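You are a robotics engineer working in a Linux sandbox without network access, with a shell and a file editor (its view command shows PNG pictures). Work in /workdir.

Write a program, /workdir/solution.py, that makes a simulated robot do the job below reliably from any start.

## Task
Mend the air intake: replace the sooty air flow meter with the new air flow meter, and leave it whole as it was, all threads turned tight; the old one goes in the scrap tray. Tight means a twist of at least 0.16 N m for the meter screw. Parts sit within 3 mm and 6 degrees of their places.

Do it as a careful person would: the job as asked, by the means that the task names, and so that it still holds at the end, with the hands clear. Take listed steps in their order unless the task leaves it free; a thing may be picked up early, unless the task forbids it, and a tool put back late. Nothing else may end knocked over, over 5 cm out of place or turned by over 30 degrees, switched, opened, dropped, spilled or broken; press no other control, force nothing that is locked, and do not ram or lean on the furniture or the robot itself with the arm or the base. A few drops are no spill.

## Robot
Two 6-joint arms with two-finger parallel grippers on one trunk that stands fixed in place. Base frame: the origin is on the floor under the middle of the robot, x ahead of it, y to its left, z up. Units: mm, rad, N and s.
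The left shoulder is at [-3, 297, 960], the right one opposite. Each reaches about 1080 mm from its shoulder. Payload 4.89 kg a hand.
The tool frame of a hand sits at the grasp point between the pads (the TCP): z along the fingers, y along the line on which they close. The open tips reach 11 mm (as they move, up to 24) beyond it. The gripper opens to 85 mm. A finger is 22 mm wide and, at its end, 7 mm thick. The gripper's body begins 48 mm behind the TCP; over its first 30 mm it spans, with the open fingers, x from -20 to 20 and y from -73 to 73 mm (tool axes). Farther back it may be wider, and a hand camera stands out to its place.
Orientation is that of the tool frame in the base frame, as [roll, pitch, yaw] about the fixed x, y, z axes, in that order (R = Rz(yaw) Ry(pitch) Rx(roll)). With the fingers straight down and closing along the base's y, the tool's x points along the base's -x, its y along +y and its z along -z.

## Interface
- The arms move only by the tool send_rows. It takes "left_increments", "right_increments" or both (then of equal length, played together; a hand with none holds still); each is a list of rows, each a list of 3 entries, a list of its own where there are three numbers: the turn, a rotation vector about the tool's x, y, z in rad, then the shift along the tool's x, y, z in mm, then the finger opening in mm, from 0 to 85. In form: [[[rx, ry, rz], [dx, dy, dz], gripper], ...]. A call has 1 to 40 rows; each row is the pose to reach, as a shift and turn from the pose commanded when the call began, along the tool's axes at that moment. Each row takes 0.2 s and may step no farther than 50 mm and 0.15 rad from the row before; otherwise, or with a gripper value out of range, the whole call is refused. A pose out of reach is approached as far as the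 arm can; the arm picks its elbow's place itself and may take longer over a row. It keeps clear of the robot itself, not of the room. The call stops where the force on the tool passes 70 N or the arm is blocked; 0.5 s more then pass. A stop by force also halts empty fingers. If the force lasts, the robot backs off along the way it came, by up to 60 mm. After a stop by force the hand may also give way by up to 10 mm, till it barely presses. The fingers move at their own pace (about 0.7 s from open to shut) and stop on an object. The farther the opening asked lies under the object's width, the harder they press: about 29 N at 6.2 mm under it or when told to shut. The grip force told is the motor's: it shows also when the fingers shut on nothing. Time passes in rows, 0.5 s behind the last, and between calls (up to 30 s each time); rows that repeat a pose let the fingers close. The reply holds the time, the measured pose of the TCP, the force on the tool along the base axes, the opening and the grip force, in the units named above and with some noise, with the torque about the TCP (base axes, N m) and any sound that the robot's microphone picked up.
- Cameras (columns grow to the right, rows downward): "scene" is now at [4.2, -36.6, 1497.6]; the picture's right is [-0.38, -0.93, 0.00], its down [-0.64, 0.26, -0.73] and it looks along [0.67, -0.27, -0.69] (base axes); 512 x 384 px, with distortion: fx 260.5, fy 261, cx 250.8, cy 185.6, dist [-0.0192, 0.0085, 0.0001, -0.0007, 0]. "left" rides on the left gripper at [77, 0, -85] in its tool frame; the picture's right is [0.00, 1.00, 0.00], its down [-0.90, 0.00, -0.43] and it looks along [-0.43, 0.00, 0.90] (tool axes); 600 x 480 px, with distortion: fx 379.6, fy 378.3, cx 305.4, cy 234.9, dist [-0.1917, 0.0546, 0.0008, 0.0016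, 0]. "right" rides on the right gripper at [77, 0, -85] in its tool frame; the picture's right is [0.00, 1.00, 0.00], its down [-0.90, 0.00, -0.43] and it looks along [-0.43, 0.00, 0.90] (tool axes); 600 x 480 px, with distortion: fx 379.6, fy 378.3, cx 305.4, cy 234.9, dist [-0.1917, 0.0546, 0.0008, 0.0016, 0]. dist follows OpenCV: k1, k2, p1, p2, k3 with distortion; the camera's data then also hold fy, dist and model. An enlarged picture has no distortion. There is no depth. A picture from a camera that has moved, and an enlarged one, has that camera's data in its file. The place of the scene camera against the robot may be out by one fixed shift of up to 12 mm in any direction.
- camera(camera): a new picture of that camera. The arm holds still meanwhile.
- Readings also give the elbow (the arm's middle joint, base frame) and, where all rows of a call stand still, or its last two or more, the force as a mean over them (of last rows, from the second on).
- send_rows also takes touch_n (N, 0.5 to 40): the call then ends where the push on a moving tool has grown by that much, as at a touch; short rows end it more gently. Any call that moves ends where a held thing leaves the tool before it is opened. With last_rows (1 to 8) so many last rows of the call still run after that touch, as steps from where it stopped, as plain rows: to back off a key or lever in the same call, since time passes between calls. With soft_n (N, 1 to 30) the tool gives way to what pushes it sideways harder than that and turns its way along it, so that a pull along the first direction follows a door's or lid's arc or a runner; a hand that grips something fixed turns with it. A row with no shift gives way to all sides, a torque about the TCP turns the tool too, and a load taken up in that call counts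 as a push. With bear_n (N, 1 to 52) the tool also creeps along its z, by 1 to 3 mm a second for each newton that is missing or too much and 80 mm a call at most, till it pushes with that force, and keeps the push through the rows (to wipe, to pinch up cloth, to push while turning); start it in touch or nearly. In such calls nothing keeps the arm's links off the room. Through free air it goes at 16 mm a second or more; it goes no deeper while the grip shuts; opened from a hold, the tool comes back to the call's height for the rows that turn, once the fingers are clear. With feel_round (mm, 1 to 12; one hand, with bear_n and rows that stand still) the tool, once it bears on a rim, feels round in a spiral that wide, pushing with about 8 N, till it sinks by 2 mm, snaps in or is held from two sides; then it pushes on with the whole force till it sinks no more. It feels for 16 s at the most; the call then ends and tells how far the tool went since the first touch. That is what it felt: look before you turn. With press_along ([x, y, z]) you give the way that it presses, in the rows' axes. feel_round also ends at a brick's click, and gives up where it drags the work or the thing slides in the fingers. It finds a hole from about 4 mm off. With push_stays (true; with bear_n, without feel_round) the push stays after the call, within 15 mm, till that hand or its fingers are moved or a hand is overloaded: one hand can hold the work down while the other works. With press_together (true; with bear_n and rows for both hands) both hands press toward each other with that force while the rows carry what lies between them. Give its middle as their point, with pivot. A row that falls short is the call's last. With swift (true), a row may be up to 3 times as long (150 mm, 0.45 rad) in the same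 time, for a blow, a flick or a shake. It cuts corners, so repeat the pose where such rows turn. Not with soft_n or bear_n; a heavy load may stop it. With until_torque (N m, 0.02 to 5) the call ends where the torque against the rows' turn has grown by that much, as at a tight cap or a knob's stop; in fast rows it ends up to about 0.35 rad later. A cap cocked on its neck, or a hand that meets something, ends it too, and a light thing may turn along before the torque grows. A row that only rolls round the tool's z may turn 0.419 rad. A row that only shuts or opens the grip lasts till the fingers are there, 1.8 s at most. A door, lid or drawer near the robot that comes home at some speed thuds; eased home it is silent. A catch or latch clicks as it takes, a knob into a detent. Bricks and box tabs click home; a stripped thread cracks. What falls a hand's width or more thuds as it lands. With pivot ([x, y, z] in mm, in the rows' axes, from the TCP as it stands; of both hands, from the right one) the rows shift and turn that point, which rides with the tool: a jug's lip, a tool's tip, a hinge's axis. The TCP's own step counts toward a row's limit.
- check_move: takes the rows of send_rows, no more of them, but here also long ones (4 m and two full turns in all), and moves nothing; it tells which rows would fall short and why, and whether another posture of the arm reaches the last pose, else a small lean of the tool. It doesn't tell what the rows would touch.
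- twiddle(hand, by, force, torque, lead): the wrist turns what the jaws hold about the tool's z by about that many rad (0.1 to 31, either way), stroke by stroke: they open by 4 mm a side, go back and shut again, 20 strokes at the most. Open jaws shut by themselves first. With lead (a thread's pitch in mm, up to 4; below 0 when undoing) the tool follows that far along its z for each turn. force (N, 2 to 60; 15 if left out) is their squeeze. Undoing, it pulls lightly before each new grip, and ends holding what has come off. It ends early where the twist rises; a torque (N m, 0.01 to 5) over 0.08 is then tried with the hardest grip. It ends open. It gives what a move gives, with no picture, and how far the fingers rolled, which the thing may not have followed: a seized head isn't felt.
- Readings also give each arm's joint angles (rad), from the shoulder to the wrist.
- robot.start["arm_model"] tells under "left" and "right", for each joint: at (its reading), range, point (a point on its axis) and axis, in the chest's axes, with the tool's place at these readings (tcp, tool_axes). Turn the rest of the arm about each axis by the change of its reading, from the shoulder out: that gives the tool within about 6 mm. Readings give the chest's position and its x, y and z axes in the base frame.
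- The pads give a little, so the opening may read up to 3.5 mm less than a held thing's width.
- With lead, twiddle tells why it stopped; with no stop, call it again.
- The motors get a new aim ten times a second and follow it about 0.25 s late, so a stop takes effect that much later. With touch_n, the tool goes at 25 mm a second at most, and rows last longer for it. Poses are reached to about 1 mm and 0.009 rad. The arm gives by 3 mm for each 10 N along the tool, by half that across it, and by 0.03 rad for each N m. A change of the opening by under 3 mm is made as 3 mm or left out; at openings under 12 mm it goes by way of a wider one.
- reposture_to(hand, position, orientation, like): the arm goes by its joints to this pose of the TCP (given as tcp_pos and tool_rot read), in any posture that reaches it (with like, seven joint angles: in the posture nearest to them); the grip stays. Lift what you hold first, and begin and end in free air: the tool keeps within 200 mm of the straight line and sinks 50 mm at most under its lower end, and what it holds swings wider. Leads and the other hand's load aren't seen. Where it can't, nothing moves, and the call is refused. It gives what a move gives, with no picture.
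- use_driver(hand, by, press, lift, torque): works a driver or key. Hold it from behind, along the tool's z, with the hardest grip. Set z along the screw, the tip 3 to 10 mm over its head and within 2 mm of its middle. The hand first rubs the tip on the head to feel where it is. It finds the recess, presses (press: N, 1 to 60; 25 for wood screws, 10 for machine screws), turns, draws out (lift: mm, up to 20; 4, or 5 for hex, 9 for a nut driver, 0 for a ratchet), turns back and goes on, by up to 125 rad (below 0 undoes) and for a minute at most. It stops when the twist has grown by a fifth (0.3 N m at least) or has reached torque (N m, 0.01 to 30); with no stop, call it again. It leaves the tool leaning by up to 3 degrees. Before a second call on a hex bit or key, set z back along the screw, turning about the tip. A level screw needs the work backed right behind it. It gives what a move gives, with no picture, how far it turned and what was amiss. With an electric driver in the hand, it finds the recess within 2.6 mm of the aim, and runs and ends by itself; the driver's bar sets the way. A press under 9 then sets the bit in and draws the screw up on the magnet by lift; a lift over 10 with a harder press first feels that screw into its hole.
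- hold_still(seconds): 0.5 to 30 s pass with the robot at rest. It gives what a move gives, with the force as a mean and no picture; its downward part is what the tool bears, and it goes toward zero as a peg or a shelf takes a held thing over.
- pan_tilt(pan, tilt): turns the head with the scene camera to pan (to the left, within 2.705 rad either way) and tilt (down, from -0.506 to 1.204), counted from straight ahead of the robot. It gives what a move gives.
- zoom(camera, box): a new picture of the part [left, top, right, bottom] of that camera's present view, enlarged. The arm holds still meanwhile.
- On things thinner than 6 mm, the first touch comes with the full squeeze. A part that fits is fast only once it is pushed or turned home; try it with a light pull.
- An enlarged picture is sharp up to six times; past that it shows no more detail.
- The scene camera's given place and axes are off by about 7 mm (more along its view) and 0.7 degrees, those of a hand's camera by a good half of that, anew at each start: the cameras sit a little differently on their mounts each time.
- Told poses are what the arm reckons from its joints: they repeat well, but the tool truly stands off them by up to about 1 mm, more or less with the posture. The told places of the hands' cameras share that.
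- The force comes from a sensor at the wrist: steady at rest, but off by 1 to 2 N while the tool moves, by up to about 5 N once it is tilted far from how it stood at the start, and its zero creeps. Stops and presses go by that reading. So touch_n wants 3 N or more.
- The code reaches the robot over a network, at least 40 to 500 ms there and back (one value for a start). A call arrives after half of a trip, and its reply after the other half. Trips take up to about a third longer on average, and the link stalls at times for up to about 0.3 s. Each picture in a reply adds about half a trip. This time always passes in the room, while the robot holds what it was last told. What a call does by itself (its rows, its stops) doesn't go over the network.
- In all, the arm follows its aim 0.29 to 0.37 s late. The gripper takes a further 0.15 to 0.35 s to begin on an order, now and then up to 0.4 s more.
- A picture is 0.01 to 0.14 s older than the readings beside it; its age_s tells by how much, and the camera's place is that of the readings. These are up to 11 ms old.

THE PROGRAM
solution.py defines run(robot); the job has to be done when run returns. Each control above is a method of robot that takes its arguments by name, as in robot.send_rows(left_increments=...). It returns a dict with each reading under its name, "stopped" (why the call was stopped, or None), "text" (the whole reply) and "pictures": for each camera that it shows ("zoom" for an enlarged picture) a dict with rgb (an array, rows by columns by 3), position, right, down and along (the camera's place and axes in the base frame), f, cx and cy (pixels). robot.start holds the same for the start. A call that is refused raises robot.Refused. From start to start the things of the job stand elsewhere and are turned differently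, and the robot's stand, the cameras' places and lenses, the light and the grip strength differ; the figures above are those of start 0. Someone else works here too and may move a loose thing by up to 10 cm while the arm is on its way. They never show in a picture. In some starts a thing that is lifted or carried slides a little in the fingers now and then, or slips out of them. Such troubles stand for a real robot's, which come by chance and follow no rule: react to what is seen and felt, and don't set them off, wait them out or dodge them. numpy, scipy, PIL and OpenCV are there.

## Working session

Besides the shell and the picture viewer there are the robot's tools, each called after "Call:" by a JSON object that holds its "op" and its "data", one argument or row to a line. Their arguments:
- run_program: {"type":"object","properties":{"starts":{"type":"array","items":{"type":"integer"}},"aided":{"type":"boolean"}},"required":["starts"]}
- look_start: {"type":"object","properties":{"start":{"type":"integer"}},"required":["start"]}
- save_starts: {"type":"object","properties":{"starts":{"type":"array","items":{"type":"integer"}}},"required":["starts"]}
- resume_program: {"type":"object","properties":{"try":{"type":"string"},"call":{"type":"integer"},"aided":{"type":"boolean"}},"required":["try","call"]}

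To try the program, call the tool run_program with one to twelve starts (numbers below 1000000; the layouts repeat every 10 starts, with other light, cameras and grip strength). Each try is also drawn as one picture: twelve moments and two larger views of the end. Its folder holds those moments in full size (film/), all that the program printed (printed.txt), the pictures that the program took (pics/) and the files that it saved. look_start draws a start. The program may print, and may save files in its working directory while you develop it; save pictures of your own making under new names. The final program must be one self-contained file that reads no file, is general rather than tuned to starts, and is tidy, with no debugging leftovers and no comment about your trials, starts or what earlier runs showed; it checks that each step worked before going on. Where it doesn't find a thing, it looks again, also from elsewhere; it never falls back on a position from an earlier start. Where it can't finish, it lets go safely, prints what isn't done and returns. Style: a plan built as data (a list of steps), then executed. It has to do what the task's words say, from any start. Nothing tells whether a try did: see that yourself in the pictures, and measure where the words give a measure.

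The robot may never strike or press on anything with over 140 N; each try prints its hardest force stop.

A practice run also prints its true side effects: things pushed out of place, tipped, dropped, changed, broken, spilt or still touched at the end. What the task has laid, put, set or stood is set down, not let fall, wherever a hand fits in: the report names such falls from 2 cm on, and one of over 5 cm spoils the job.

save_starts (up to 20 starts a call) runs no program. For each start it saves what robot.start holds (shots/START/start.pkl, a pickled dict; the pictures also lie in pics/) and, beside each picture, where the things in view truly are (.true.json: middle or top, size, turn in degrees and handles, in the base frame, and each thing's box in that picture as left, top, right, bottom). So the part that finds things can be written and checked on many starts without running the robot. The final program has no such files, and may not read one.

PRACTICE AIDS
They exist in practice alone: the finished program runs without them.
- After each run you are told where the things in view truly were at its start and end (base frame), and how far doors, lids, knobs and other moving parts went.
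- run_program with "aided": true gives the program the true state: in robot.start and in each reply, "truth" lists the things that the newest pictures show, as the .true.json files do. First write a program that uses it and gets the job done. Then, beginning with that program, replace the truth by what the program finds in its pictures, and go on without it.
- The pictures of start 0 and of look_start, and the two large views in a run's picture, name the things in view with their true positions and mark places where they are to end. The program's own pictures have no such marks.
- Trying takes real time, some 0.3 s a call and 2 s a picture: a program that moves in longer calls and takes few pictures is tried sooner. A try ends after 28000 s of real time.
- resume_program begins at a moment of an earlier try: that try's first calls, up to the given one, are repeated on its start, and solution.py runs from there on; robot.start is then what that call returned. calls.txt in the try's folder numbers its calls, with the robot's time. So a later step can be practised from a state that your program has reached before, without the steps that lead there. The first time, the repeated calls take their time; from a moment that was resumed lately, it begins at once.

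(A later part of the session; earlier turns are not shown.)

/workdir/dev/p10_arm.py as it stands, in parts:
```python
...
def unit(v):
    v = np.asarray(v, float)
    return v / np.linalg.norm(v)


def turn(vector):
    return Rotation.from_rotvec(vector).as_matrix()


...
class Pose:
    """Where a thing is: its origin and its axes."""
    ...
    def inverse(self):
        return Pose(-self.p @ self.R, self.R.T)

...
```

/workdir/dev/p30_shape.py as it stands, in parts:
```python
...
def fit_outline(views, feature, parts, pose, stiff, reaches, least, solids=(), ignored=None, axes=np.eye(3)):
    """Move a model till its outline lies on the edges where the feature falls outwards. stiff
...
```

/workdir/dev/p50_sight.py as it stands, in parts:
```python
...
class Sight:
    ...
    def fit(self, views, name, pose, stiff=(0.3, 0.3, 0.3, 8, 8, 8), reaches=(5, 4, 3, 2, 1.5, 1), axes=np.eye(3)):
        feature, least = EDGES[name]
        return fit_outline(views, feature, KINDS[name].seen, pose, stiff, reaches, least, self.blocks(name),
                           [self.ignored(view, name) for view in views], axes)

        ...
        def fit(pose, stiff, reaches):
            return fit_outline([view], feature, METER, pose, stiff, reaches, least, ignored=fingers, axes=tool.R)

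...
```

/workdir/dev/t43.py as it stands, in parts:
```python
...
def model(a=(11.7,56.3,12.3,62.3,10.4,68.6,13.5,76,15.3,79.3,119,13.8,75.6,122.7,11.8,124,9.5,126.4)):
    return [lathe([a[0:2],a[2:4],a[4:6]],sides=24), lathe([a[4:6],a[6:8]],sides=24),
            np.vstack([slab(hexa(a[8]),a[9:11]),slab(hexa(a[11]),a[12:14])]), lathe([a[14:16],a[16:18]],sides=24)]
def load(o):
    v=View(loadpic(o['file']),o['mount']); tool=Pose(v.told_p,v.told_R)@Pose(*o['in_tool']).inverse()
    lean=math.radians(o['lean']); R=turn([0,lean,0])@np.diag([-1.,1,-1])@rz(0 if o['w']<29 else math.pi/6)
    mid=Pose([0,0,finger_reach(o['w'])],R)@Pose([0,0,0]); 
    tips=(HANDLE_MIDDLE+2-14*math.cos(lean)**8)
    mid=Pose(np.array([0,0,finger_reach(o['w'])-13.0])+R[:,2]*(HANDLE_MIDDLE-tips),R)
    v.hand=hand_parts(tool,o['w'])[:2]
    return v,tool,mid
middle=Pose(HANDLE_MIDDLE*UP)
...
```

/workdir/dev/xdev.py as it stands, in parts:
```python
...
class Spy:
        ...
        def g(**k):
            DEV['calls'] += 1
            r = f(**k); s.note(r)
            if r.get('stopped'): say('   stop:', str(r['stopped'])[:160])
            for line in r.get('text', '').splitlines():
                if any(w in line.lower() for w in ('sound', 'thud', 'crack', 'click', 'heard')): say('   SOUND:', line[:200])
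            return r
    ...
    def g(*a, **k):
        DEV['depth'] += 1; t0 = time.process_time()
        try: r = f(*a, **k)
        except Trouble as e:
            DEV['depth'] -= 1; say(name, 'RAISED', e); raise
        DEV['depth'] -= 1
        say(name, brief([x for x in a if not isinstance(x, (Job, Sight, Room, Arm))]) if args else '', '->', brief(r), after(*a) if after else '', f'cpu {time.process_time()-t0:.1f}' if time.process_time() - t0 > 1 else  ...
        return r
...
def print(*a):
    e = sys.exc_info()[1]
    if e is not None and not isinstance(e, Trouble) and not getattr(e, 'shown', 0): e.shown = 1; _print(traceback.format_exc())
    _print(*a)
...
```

View /workdir/pics/m.png

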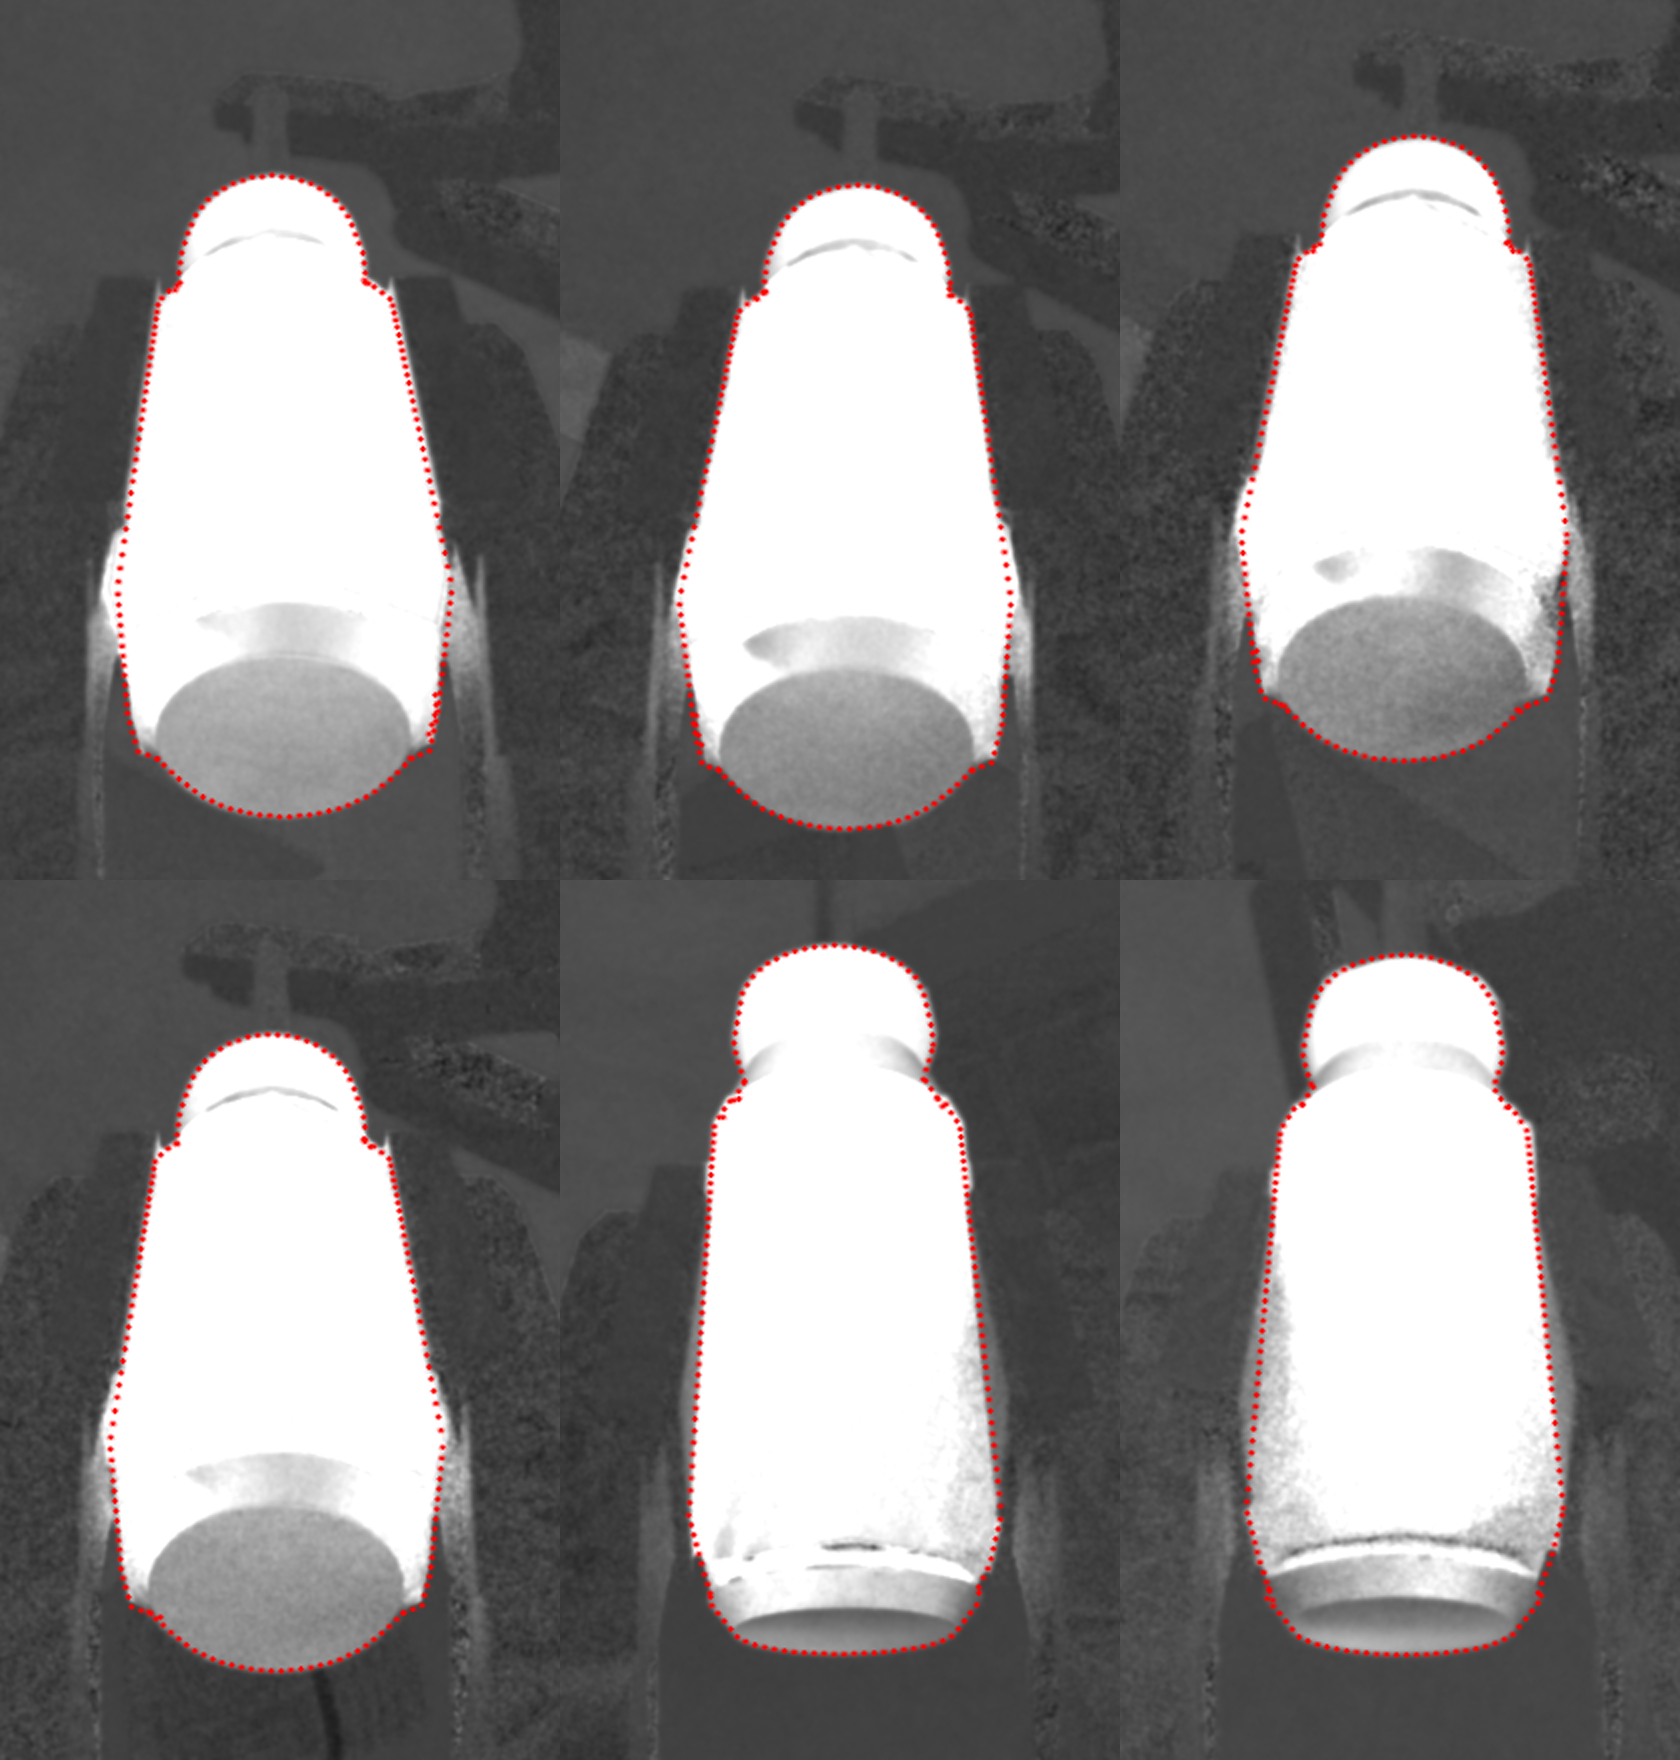

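```bash
cd /workdir/dev; mkdir -p old3; cp p[0-9][0-9]_*.py old3/; cat > t45.py <<'EOF'
from t43 import *
from multiprocessing import Pool
parts=[middle.inverse()(p) for p in model()]
def one(g):
    out=[]; noted_in=None
    for o in g[:9]:
        v,tool,mid=load(o)
        noted=tool@(noted_in or mid)
        across = unit(np.cross(tool.R[:, 1], noted.R[:, 2]))
        axes = np.column_stack([across, tool.R[:, 1], np.cross(across, tool.R[:, 1])])
        def best(shifts, leans, stiff):
            guesses = [Pose(noted.p + axes @ [x, 0, z], turn(lean * axes[:, 1]) @ noted.R)
                       for x, z, lean in itertools.product(shifts, (0, -7, -14), leans)]
            return max((fit_outline([v], greenness, parts, guess, stiff, (6, 4, 3, 2, 1, 0.6), 0.05, axes=axes)
                        for guess in guesses), key=lambda fit: fit[1])
        slid = best([0.0], [0.0], [0.005, 0.005, 0.005, 0.3, 0.5, 6])
        free = best([0.0], [0,0.2,-0.2], [0.005, 0.15, 0.005, 6, 0.5, 6])
        a,b=[tool.inverse()@f[0]@middle.inverse() for f in (slid,free)]
        out.append(f"{a.p[0]:.1f},{a.p[2]:.1f}({slid[1]*100:.0f})"+(f"[{b.p[0]:.0f},{b.p[2]:.0f}/{180-math.degrees(b.tilt):.0f} {free[1]*100:.0f}]" if free[1]>slid[1]+0.08 else ''))
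    return f"{g[0]['run'][-2:]} {g[0]['grasp']} w{g[0]['w']} l{g[0]['lean']:.0f} "+' '.join(out)
G=[list(g) for k,g in itertools.groupby(D,key=lambda o:(o['run'],o['grasp']))]
G=[g if len(g)<6 else g[:2]+g[2::5] for g in G]
with Pool(2) as p:
    for r in p.imap(one,G): print(r)
EOF
time OMP_NUM_THREADS=1 python3 t45.py | cut -c1-190
```

```text
80 1 w26.8 l20 31.4,98.5(90)
81 1 w26.8 l24 39.7,97.1(82) 39.9,97.0(73)
81 2 w27.6 l0 0.1,98.0(72) 0.1,98.1(90) 0.3,97.8(77) 0.1,97.0(75) -0.1,97.2(74) 0.0,96.9(78)
81 3 w27.1 l0 0.2,98.1(90) 0.3,98.1(91) -0.1,97.8(63) -0.2,97.7(64) -0.2,97.7(68) -0.0,97.6(51)[2,98/2 60]
81 4 w30.8 l45 76.0,87.1(32)[73,89/48 81] 72.0,83.2(37)[64,99/39 72]
81 5 w26.8 l24 39.3,97.3(86) 39.2,97.4(82)
82 1 w27.2 l30 46.9,95.1(72)[47,96/31 86] 46.9,95.1(64)[47,95/31 86]
82 2 w27.2 l0 -1.3,99.0(81) -1.3,99.0(83) -1.3,98.8(69)[-1,100/1 83] -1.2,98.6(56)[-0,101/2 85] -1.2,98.3(67)[-0,100/2 82] -1.1,98.1(55)[0,100/2 84] -1.1,98.0(53)[0,100/2 85]
82 3 w26.8 l0 -0.9,99.1(74)[-0,101/1 86] -0.9,99.1(80) -0.5,99.1(56)[1,101/2 69] -0.9,98.7(47)[0,101/2 65] -0.7,98.2(50)[0,101/2 66] -0.7,98.4(49)[0,100/2 66]
82 4 w26.8 l30 47.9,97.0(72)[49,96/32 89] 47.9,97.0(73)[49,96/32 88]
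82 5 w26.8 l30 47.7,96.6(71)[49,96/32 85] 47.7,96.6(71)[49,96/32 86]
82 6 w26.8 l30 47.3,96.1(72)[48,96/31 87] 47.3,96.1(70)[48,96/31 89]
83 1 w27.0 l20 30.9,98.5(80) 31.2,98.3(76)
83 2 w27.0 l0 -0.5,98.8(87) -0.5,98.8(86) -0.1,98.5(75)[1,100/2 83] -0.1,98.4(71)[1,100/2 80] -0.3,98.8(69)[1,100/2 80] -0.1,98.4(73)
83 3 w27.4 l0 -0.7,99.5(89) -0.6,99.5(89) -0.4,99.9(61)[1,101/2 69] -0.6,99.8(55)[1,101/2 66] -0.6,99.5(55) -0.5,99.0(53)[1,100/2 62]
83 4 w27.7 l20 31.1,98.9(70)[32,99/21 81] 31.1,99.1(67)[31,100/21 87] 32.8,103.0(64)[34,103/22 78]
83 5 w27.4 l35 56.5,92.5(82) 56.3,92.4(74)[55,94/35 85]
84 1 w26.8 l24 39.5,98.0(85) 41.4,102.1(77)
84 2 w27.2 l0 -0.4,98.8(77) -0.5,99.0(81) -0.2,98.8(73) -0.3,98.5(77) -0.5,98.4(72) -0.6,98.6(77)
84 3 w26.8 l0 -0.1,99.1(85) -0.2,99.3(85) -0.1,100.1(63) -0.3,99.3(64) -0.4,99.7(66) -0.3,99.6(68)
84 4 w30.8 l45 76.6,88.0(33)[67,97/42 83] 72.3,83.6(27)[66,98/40 71]
84 5 w26.8 l24 39.7,98.2(82) 39.7,98.2(79)
84 6 w26.8 l24 39.6,98.2(78) 39.6,98.2(80)
84 7 w26.8 l24 39.8,98.2(81) 39.9,98.1(81)
84 8 w26.8 l24 39.7,98.1(78) 39.7,98.1(77)
84 9 w26.8 l24 40.2,98.1(80) 40.2,98.1(78)
84 10 w26.8 l24 39.2,97.9(88) 39.3,97.9(83)
84 11 w26.8 l24 39.7,98.1(83) 39.7,98.1(79)
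84 12 w26.8 l24 39.5,98.1(85) 39.5,98.0(84)
84 13 w26.8 l24 39.9,98.0(83)
85 1 w26.9 l14 22.0,99.3(85) 23.2,102.4(80)
85 2 w26.9 l0 -0.4,99.3(86)
85 3 w30.8 l75 102.9,38.3(44)[100,41/75 77] 100.5,37.6(41)[99,42/75 71]
85 4 w26.9 l0 -0.4,99.0(87)
85 5 w30.8 l60 95.2,65.4(36)[89,69/62 83] 89.9,62.6(36)[89,70/62 83]
85 6 w26.9 l0 -0.1,99.0(85) -0.1,99.1(84) 0.2,98.8(78) 0.2,98.6(78) 0.0,98.3(70)[1,99/2 80] -0.0,98.4(73)[1,99/2 82]
85 7 w26.9 l0 -0.5,98.7(84) -0.5,98.8(86) -0.2,99.2(56)[1,100/1 65] -0.5,98.9(60)[0,100/1 69] -0.4,98.4(82) -0.4,98.9(55)[1,100/2 65] -0.3,98.3(81)
85 8 w27.2 l14 22.2,99.5(79)
85 9 w30.8 l75 104.5,38.6(35)[100,42/76 80] 103.4,38.4(42)[100,42/75 69]
85 10 w26.9 l14 22.1,99.2(90) 22.0,99.3(82)
86 1 w26.8 l24 48.9,116.1(74)[47,116/22 91] 50.2,119.9(61)[47,119/21 93]
86 2 w27.2 l0 0.3,98.0(85) 0.2,98.1(88)
86 3 w30.8 l75 102.2,37.9(30)[99,50/73 83] 100.8,37.6(29)[97,51/73 66]
86 4 w27.2 l0 0.6,98.9(88) 0.6,98.9(87) 0.7,98.8(83) 0.4,97.6(77) 0.3,97.6(80) 0.4,97.4(78)
86 5 w28.8 l0 0.4,98.5(66) 0.3,98.6(74) 0.1,99.6(57) 0.1,98.6(69) 0.3,98.4(66) 0.3,98.1(70)
86 6 w28.1 l24 40.0,97.7(74) 39.7,97.9(85)
87 1 w30.8 l45 74.9,85.8(47)[73,87/46 73] 74.4,85.7(51)[67,93/40 78]
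87 2 w26.8 l0 -0.0,99.3(83) 0.0,99.3(84) 0.2,98.8(71) 0.1,99.0(70) 0.2,98.7(73) 0.1,98.7(70)
87 3 w26.8 l0 -0.7,98.4(77) -0.7,98.4(80) -0.4,98.6(43)[1,100/2 61] -0.6,98.6(44)[2,100/2 61] -0.6,98.7(44)[1,100/2 62] -0.5,98.6(48)[2,99/2 59]
87 4 w30.8 l45 74.1,85.2(33)[72,87/46 84] 74.2,85.2(37)[66,92/40 70]
88 1 w26.9 l14 21.5,98.6(73)[24,99/17 85] 23.0,102.3(80)
88 2 w27.3 l0 -0.8,98.1(79) -1.2,98.3(72)[-1,100/1 89]
89 1 w27.3 l24 40.2,99.4(85) 41.0,101.1(81)
89 2 w27.3 l0 0.1,100.1(83) 0.1,100.1(85) 0.3,99.9(83) 0.1,98.6(76) 0.0,98.6(80) 0.0,98.6(80)
89 3 w27.5 l0 -0.4,99.0(79) -0.4,99.1(86) -0.2,100.0(66) -0.2,98.9(48)[1,100/2 60] -0.2,98.8(46)[1,100/2 60] -0.1,98.7(50)[1,100/1 59]
89 4 w27.3 l24 39.9,98.2(76) 39.4,98.1(90)
90 1 w26.9 l20 31.3,98.8(90)
90 3 w30.8 l60 89.5,62.2(23)[89,69/62 91] 88.9,61.9(34)[85,75/59 73] 89.0,62.0(29)[86,73/60 84]
91 1 w26.9 l24 38.9,98.0(69)[40,98/26 88] 38.9,98.0(77)[40,98/26 88]
91 2 w26.9 l0 -0.7,99.3(78) -0.7,99.3(78) -0.7,99.2(82) -0.7,99.1(80)[0,100/1 89] -0.7,99.0(80) -0.6,98.9(81)
91 3 w26.9 l0 -0.8,99.7(82) -0.8,99.7(82) -0.6,99.9(59)[0,101/1 68] -0.7,99.7(61) -0.6,99.6(50)[0,101/2 65] -0.6,99.7(52)[0,101/2 67]
91 4 w26.9 l24 39.2,98.2(81) 39.2,98.2(80)
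92 1 w26.6 l30 48.0,96.3(68)[50,96/32 84] 48.0,96.4(73)[50,95/32 83]
93 1 w26.7 l24 39.8,97.7(83) 39.9,97.7(79)
93 2 w28.4 l0 0.3,99.6(69) 0.0,99.8(80) 0.1,99.4(82) -0.4,98.3(71)[1,100/2 84] -0.4,98.1(72)[1,100/2 84] -0.4,98.1(69)[1,99/2 82] -0.4,98.0(70)[1,99/2 81]
93 3 w28.1 l0 -0.0,99.0(81) -0.1,99.1(83) -0.2,99.8(68) -0.1,99.7(59) -0.3,98.8(56) -0.1,98.7(56)
93 4 w28.4 l24 39.6,98.6(59)[36,100/21 72] 39.6,98.6(73)
94 1 w27.2 l24 39.3,97.6(80) 39.3,97.9(81)
94 2 w26.9 l0 -0.4,98.6(83) -0.4,98.7(83) -0.2,98.3(68)[1,100/2 81] -0.3,98.2(65)[1,100/2 79] -0.3,98.2(66)[1,100/2 81] -0.4,98.2(67)[1,100/2 80]
94 3 w27.2 l0 -0.4,99.0(79) -0.5,99.1(80) -0.3,100.0(56) -0.4,99.4(55)[1,100/2 66] -0.4,99.4(53)[1,100/2 68] -0.4,99.4(55) -0.4,98.7(78)
94 4 w27.2 l24 39.7,98.7(85) 39.7,98.4(82)
95 1 w27.2 l14 22.4,100.2(90) 22.3,100.3(92)
95 2 w30.8 l60 89.8,62.5(33)[89,70/61 95] 89.6,62.2(37)[88,70/62 76] 89.6,62.3(34)[88,71/61 75] 89.5,62.3(33)[88,70/62 77]
95 3 w27.2 l0 -0.6,99.7(79) -0.6,99.7(83) -0.5,99.4(83) -0.8,99.4(79) -0.8,99.2(80) -0.9,99.2(80)
95 4 w26.9 l0 -0.2,100.8(86) -0.2,100.9(87) -0.1,101.2(68) -0.3,101.2(69) -0.3,101.1(65) -0.3,99.4(70)
95 5 w26.9 l14 22.5,99.9(81)
95 7 w30.8 l75 103.7,38.4(42)[99,45/74 78] 100.8,37.5(37)[98,43/75 90]
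95 8 w26.9 l14 22.7,100.0(82) 22.0,100.2(90) 22.1,100.3(92)
95 9 w26.9 l14 21.6,99.5(86) 21.6,99.5(83) 21.5,99.6(89)
95 10 w26.9 l14 21.8,100.2(86) 22.5,102.9(89) 22.5,103.0(91)
95 11 w26.9 l14 22.2,100.2(92)
95 12 w30.8 l60 95.0,65.3(28)[89,69/62 89] 89.6,62.3(34)[88,70/62 78] 89.8,62.5(37)[89,69/62 80]
96 1 w26.8 l24 39.1,98.0(72) 39.2,98.0(71)
96 2 w26.8 l0 -0.1,99.6(85) -0.1,99.6(77)[1,101/1 85] -0.1,99.4(75) -0.1,99.4(73) -0.2,99.5(76)[1,100/1 88] -0.0,99.2(77) -0.0,99.1(79) -0.1,99.1(74)[1,100/2 82]
96 3 w26.8 l0 -0.6,99.6(85) -0.7,99.6(79)[-0,101/1 88] -0.3,99.6(67)[1,101/2 81] -0.5,99.5(61)[0,101/2 82] -0.4,99.4(75) -0.4,99.3(70)[1,101/2 82]
96 4 w26.8 l24 39.8,98.8(80) 39.7,98.9(74)
97 1 w26.9 l55 85.6,70.4(48)[87,66/61 83] 85.8,70.5(42)[83,72/57 90]
97 2 w26.9 l0 -0.4,99.1(77) -0.4,99.0(82) -0.2,98.7(71)[1,100/2 82] -0.3,98.6(67)[1,100/2 81] -0.2,98.2(61)[1,100/2 82] -0.3,98.3(67)[1,100/2 84]
99 1 w26.8 l24 39.2,98.2(70)[41,98/26 81] 39.4,98.3(79)
99 2 w27.2 l0 -0.1,99.1(83) -0.1,99.1(86) 0.0,98.7(78) -0.2,98.8(79) -1.2,97.2(39)[-1,100/2 82] -1.3,97.1(39)[-1,100/2 82]
99 3 w26.8 l0 -0.8,100.0(85) 1.2,100.2(63)[2,99/0 84]
99 4 w30.8 l45 76.5,87.7(29)[72,92/46 83] 72.8,84.0(37)[65,99/38 70]
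99 5 w26.8 l0 -0.9,100.0(85)
99 6 w30.8 l45 76.0,87.1(34)[71,92/46 85] 71.1,82.3(30)[59,102/36 69]
99 7 w27.2 l0 -0.1,99.5(81) -0.1,99.5(82) -0.0,99.2(80)
real	0m17.423s
user	0m32.500s
sys	0m0.784s
```

```bash
cd /workdir/dev; grep -v "check_move\|shares\|stop:\|\.\.\.\.\." ../runs/046_start95/printed.txt | cut -c1-170 | grep -A150 "==== 15" | grep -v "grip \|recover\|choose_grasp\|let_go\|still_"
```

```text
[ 563  994.7] ==== 15 stand the driver in its rack
[ 563  994.7]   place_for_load  -> P([596.08 110.9  805.2 ] y45.0 t0.0)  
[ 566 1001.6]   see_handle [] -> P([ 1.43 -0.56 98.93] y-180.0 t179.4)  
[ 569 1006.6]   feel [P([595.09 110.57 904.12] y-135.0 t179.0), 6.00, 5.00] -> -0.12 r p=[595.  110.3 904. ] f=[ 1.7 -0.2 -1.1] m=[0.04 0.27 0.01] w=26.9 q5=-0.19 
[ 572 1011.8] pass_driver [G(w27.0 z[ 0.17  0.3  -0.94] y[-0.87  0.5   0.  ])] -> True  
[ 576 1016.9] find_standing [rack] -> P([1010.49 -363.84  740.2 ] y-27.2 t0.0)  
[ 616 1034.2] find_near [driver] -> P([596.38 110.57 806.22] y46.4 t0.6)  cpu 1.8
[ 620 1044.3]   feel [P([596.25 108.38 907.84] y-73.5 t165.4), 6.00, 5.00] -> 0.18 r p=[595.9 108.2 908. ] f=[ 2.1 -0.7  0.2] m=[0.1  0.32 0.07] w=40.5 q5=-1.33 
[ 621 1045.8] take [driver, G(w27.0 z[ 0.13  0.22 -0.97] y[-0.87  0.5   0.  ])] -> None  
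[ 623 1051.7] feel [P([596.1  108.27 992.93] y-73.5 t165.5), 15.00, 5.00] -> 0.53 r p=[596.  108.3 992.4] f=[ 1.6 -0.6 -1.3] m=[0.11 0.28 0.05] w=26.9 q5=-1.33 
[ 624 1051.7] see_handle [] -> P([24.78 -0.15 99.76] y-119.2 t164.5)  
[ 624 1051.7] place_for_load  -> P([1010.49 -363.84  745.2 ] y-29.7 t0.0)  
[ 626 1056.9]    SOUND: heard: thud
stand the driver in its rack: the driver slipped out of the fingers
[ 640 1071.9]   find_loose [driver] -> P([ 829.47 -195.4   754.68] y-116.3 t90.1)  cpu 2.9
[ 640 1071.9] find_near [driver] -> P([ 829.47 -195.4   754.68] y-116.3 t90.1)  cpu 2.9
[ 649 1083.6] find_loose [driver] -> P([ 829.55 -195.52  754.24] y-116.1 t90.2)  cpu 2.5
[ 653 1094.2]   feel [P([ 921.35 -240.1   769.2 ] y153.9 t178.6), 6.00, 5.00] -> 36.62 r p=[ 922.1 -238.9  805.8] f=[ 2.5  0.7 -1.3] m=[-0.02  0.33 -0.03] w=44.9 q5=0.52 
[ 653 1094.2] take RAISED the fingers met something on the way to the driver
stand the driver in its rack: the fingers met something on the way to the driver
[ 655 1098.9]   feel [P([ 922.87 -237.85  850.78] y153.8 t178.3), 25.00, 5.00] -> 0.01 r p=[ 922.1 -238.4  850.8] f=[ 1.3 -0.5 -0.5] m=[ 0.07  0.22 -0.01] w=44.9 q5=0.52 
[ 661 1107.7] find_near [driver] -> P([ 829.41 -195.38  754.02] y-116.2 t90.0)  
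[ 670 1116.5] find_loose [driver] -> P([ 829.41 -195.53  754.6 ] y-115.9 t90.2)  cpu 2.4
[ 670 1116.5]   choose_push [driver] -> [P([ 911.33 -267.19  786.83] y-127.7 t180.0), P([ 911.33 -218.19  786.83] y-127.7 t180.0)]  
[ 673 1128.2]   feel [P([ 911.33 -267.19  786.83] y-127.7 t180.0), 6.00, 5.00] -> 0.07 r p=[ 911.5 -267.5  786.9] f=[ 2.1 -0.1 -0.4] m=[0.02 0.33 0.01] w=0.0 q5=-0.89 
[ 674 1131.7]   feel [P([ 911.33 -218.19  786.83] y-127.7 t180.0), 8.00, 4.00] -> 4.11 r p=[ 911.  -222.3  787.6] f=[ 1.8  0.3 -1. ] m=[-0.04  0.27  0.  ] w=0.0 q5=-0.84 
[ 677 1136.1] nudge [driver] -> None  
stand the driver in its rack: the hand cannot get at the driver
[ 684 1146.9] find_near [driver] -> P([ 835.94 -152.42  754.34] y-119.1 t90.1)  
[ 693 1155.9] find_loose [driver] -> P([ 835.79 -152.43  754.78] y-119.0 t90.2)  cpu 2.5
[ 697 1168.2]   feel [P([ 863.46 -168.64  772.54] y151.0 t177.6), 6.00, 5.00] -> -0.14 r p=[ 863.7 -168.7  772.4] f=[ 1.8 -0.2 -0.7] m=[0.03 0.27 0.03] w=20.4 q5=0.64 
[ 698 1169.5] take [driver, G(w6.0 z[ 0.  1. -0.] y[-1.  0.  0.])] -> None  
[ 699 1172.8]      SOUND: heard: thud
[ 699 1172.8] feel RAISED the driver slipped out of the fingers
stand the driver in its rack: the driver slipped out of the fingers
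[ 713 1187.6]   find_loose [driver] -> P([ 785.44 -130.02  754.52] y-113.0 t90.1)  cpu 2.8
[ 713 1187.6] find_near [driver] -> P([ 785.44 -130.02  754.52] y-113.0 t90.1)  cpu 2.8
[ 722 1199.2] find_loose [driver] -> P([ 785.46 -129.73  754.38] y-112.9 t90.0)  cpu 2.6
[ 726 1209.1]   feel [P([ 882.88 -171.45  769.11] y157.8 t164.8), 6.00, 5.00] -> -0.37 r p=[ 883.2 -171.8  768.6] f=[ 1.1 -0.2 -1.3] m=[0.06 0.21 0.01] w=44.9 q5=0.47 
[ 727 1211.1] take [driver, G(w30.5 z[ 0.84  0.48 -0.26] y[-0.5   0.87  0.  ])] -> None  
[ 728 1215.3] feel [P([ 883.04 -171.65  854.01] y157.8 t164.8), 15.00, 5.00] -> 0.11 r p=[ 883.  -171.7  853.9] f=[ 1.4 -0.8 -1.5] m=[ 0.13  0.21 -0.01] w=30.8 q5=0.47 
[ 729 1215.3] see_handle [] -> P([100.34  -0.46  40.91] y-113.9 t104.6)  
[ 729 1215.3]   place_for_load  -> P([596.08 110.9  805.2 ] y45.0 t0.0)  
[ 732 1220.2]   see_handle [] -> P([99.43 -1.35 42.1 ] y-115.0 t105.4)  
[ 735 1225.1]   feel [P([592.37  97.08 912.72] y-105.0 t105.0), 6.00, 5.00] -> 0.29 r p=[592.7  97.6 913. ] f=[ 1.8 -1.5  0.6] m=[-0.02  0.18  0.24] w=30.8 q5=-0.39 
[ 738 1229.9] pass_driver [G(w27.0 z[ 0.13  0.22 -0.97] y[-0.87  0.5   0.  ])] -> True  
[ 742 1234.0] find_standing [rack] -> P([1010.48 -364.05  740.2 ] y-27.2 t0.0)  
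[ 781 1251.1] find_near [driver] -> P([596.03 110.85 806.77] y42.8 t0.6)  cpu 2.0
[ 785 1261.2]   feel [P([595.68 108.39 908.37] y-77.1 t165.2), 6.00, 5.00] -> 0.36 r p=[595.8 108.6 908.8] f=[ 1.7 -0.5 -0.2] m=[0.08 0.25 0.06] w=41.7 q5=-1.26 
[ 786 1262.7] take [driver, G(w27.0 z[ 0.13  0.22 -0.97] y[-0.87  0.5   0.  ])] -> None  
[ 788 1268.6] feel [P([595.71 108.46 993.56] y-77.2 t165.3), 15.00, 5.00] -> 0.16 r p=[595.7 108.3 993.4] f=[ 1.5 -0.5 -1.2] m=[0.1  0.24 0.03] w=26.9 q5=-1.26 
[ 789 1268.6] see_handle [] -> P([25.32 -0.06 99.37] y-119.1 t164.2)  
[ 789 1268.6] place_for_load  -> P([1010.48 -364.05  745.2 ] y-29.7 t0.0)  
[ 793 1274.9] see_handle [] -> P([23.83  0.22 99.77] y-119.2 t165.1)  
[ 796 1279.7] feel [P([1008.27 -365.35  839.23] y-149.7 t165.0), 5.00, 2.50] -> 56.97 r p=[1007.8 -365.4  896.2] f=[ 2.9 -0.2  0.4] m=[0.03 0.44 0.07] w=26.9 q5=-0.63 
stand the driver in its rack: the driver met something on its way down
[ 798 1285.0]   feel [P([1007.8 -365.4  956.2] y-149.9 t165.0), 35.00, 5.00] -> 0.60 r p=[1007.9 -365.4  955.6] f=[ 1.7 -0.3 -0.6] m=[0.06 0.27 0.04] w=26.9 q5=-0.63 
[ 798 1285.0]   place_for_load  -> P([596.08 110.9  805.2 ] y-15.0 t0.0)  
[ 801 1290.5]   see_handle [] -> P([23.56  0.2  99.61] y-119.1 t165.3)  
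[ 804 1295.5]   feel [P([594.27 109.09 907.23] y-135.0 t165.0), 6.00, 5.00] -> 0.37 r p=[594.2 109.  907.6] f=[ 2.8  0.4 -0.8] m=[-0.03  0.43  0.06] w=26.9 q5=-0.20 
[ 807 1300.4] pass_driver [G(w27.0 z[ 0.13  0.22 -0.97] y[-0.87  0.5   0.  ])] -> True  
[ 811 1305.9] find_standing [rack] -> P([1010.28 -363.91  740.2 ] y-27.1 t0.0)  
[ 850 1324.1] find_near [driver] -> P([596.69 110.23 805.58] y-14.4 t0.5)  cpu 2.1
[ 854 1332.5]   feel [P([594.07 108.67 907.17] y-134.3 t164.9), 6.00, 5.00] -> -0.28 r p=[593.7 108.1 906.7] f=[1.9 0.3 0.3] m=[-0.03  0.32  0.04] w=40.8 q5=-0.20 
[ 855 1333.8] take [driver, G(w27.0 z[ 0.13  0.22 -0.97] y[-0.87  0.5   0.  ])] -> None  
[ 857 1339.5] feel [P([593.91 108.4  991.99] y-134.3 t164.8), 15.00, 5.00] -> 0.09 r p=[594.1 108.4 991.9] f=[ 3.1 -0.4 -1.2] m=[0.08 0.46 0.08] w=26.9 q5=-0.20 
[ 858 1339.5] see_handle [] -> P([23.26  0.09 99.32] y-119.1 t164.9)  
[ 858 1339.5] place_for_load  -> P([1010.28 -363.91  745.2 ] y-29.7 t0.0)  
[ 862 1345.8] see_handle [] -> P([23.13  0.58 99.95] y-119.2 t165.1)  
[ 865 1350.6] feel [P([1007.34 -365.63  839.16] y-149.7 t165.0), 5.00, 2.50] -> 56.24 r p=[1007.3 -365.1  895.4] f=[ 2.3 -0.3  0.2] m=[0.06 0.31 0.05] w=26.9 q5=-0.64 
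stand the driver in its rack: the driver met something on its way down
[ 867 1355.9]   feel [P([1007.3 -365.1  955.4] y-149.7 t165.1), 35.00, 5.00] -> 0.00 r p=[1007.4 -366.1  955.4] f=[ 2.1 -0.4 -0.9] m=[0.09 0.33 0.03] w=26.9 q5=-0.64 
[ 867 1355.9]   place_for_load  -> P([596.08 110.9  805.2 ] y-15.0 t0.0)  
[ 871 1362.5]   see_handle [] -> P([23.35  0.06 99.65] y-119.0 t164.9)  
[ 874 1367.4]   feel [P([593.67 108.49 907.16] y-135.0 t165.0), 6.00, 5.00] -> 0.14 r p=[593.8 108.4 907.3] f=[ 2.2 -0.8  0.1] m=[0.11 0.36 0.08] w=26.9 q5=-0.19 
[ 877 1372.0] pass_driver [G(w27.0 z[ 0.13  0.22 -0.97] y[-0.87  0.5   0.  ])] -> True  
[ 881 1376.8] find_standing [rack] -> P([1010.2  -364.23  740.2 ] y-27.1 t0.0)  
[ 921 1393.9] find_near [driver] -> P([596.35 110.62 805.61] y-15.4 t0.3)  cpu 2.0
[ 925 1402.2]   feel [P([594.07 108.2  907.2 ] y-135.4 t164.7), 6.00, 5.00] -> -0.54 r p=[594.  108.1 906.6] f=[ 2.6 -0.2 -0.3] m=[0.03 0.4  0.08] w=40.8 q5=-0.18 
[ 926 1403.6] take [driver, G(w27.0 z[ 0.13  0.22 -0.97] y[-0.87  0.5   0.  ])] -> None  
[ 928 1409.5] feel [P([594.04 108.16 992.16] y-135.5 t164.8), 15.00, 5.00] -> 0.16 r p=[593.7 108.3 992. ] f=[ 2.5 -0.6 -0.3] m=[0.08 0.39 0.07] w=26.9 q5=-0.18 
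[ 929 1409.5] see_handle [] -> P([ 23.52  -0.25 100.04] y-119.1 t165.2)  
[ 929 1409.5] place_for_load  -> P([1010.2  -364.23  745.2 ] y-29.7 t0.0)  
[ 933 1415.9] see_handle [] -> P([ 24.13  -0.14 103.05] y-119.3 t165.3)  
[ 936 1420.9] feel [P([1007.73 -365.68  842.99] y-149.7 t165.0), 5.00, 2.50] -> 56.01 r p=[1007.8 -365.2  899. ] f=[ 2.5 -0.6  0.9] m=[0.07 0.41 0.08] w=26.9 q5=-0.64 
stand the driver in its rack: the driver met something on its way down
[ 938 1426.2]   feel [P([1007.8 -365.2  959. ] y-149.7 t164.8), 35.00, 5.00] -> 0.70 r p=[1008.2 -364.9  958.3] f=[ 2.6 -0.1 -1.2] m=[0.04 0.38 0.04] w=26.9 q5=-0.64 
[ 938 1426.2]   place_for_load  -> P([596.08 110.9  805.2 ] y-15.0 t0.0)  
[ 942 1432.6]   see_handle [] -> P([ 24.11  -0.05 102.95] y-119.2 t165.3)  
[ 945 1437.4]   feel [P([594.05 108.88 910.99] y-135.0 t165.0), 6.00, 5.00] -> 0.11 r p=[594.4 109.2 911.1] f=[ 2.6 -0.5 -0.1] m=[0.07 0.41 0.1 ] w=26.9 q5=-0.20 
```

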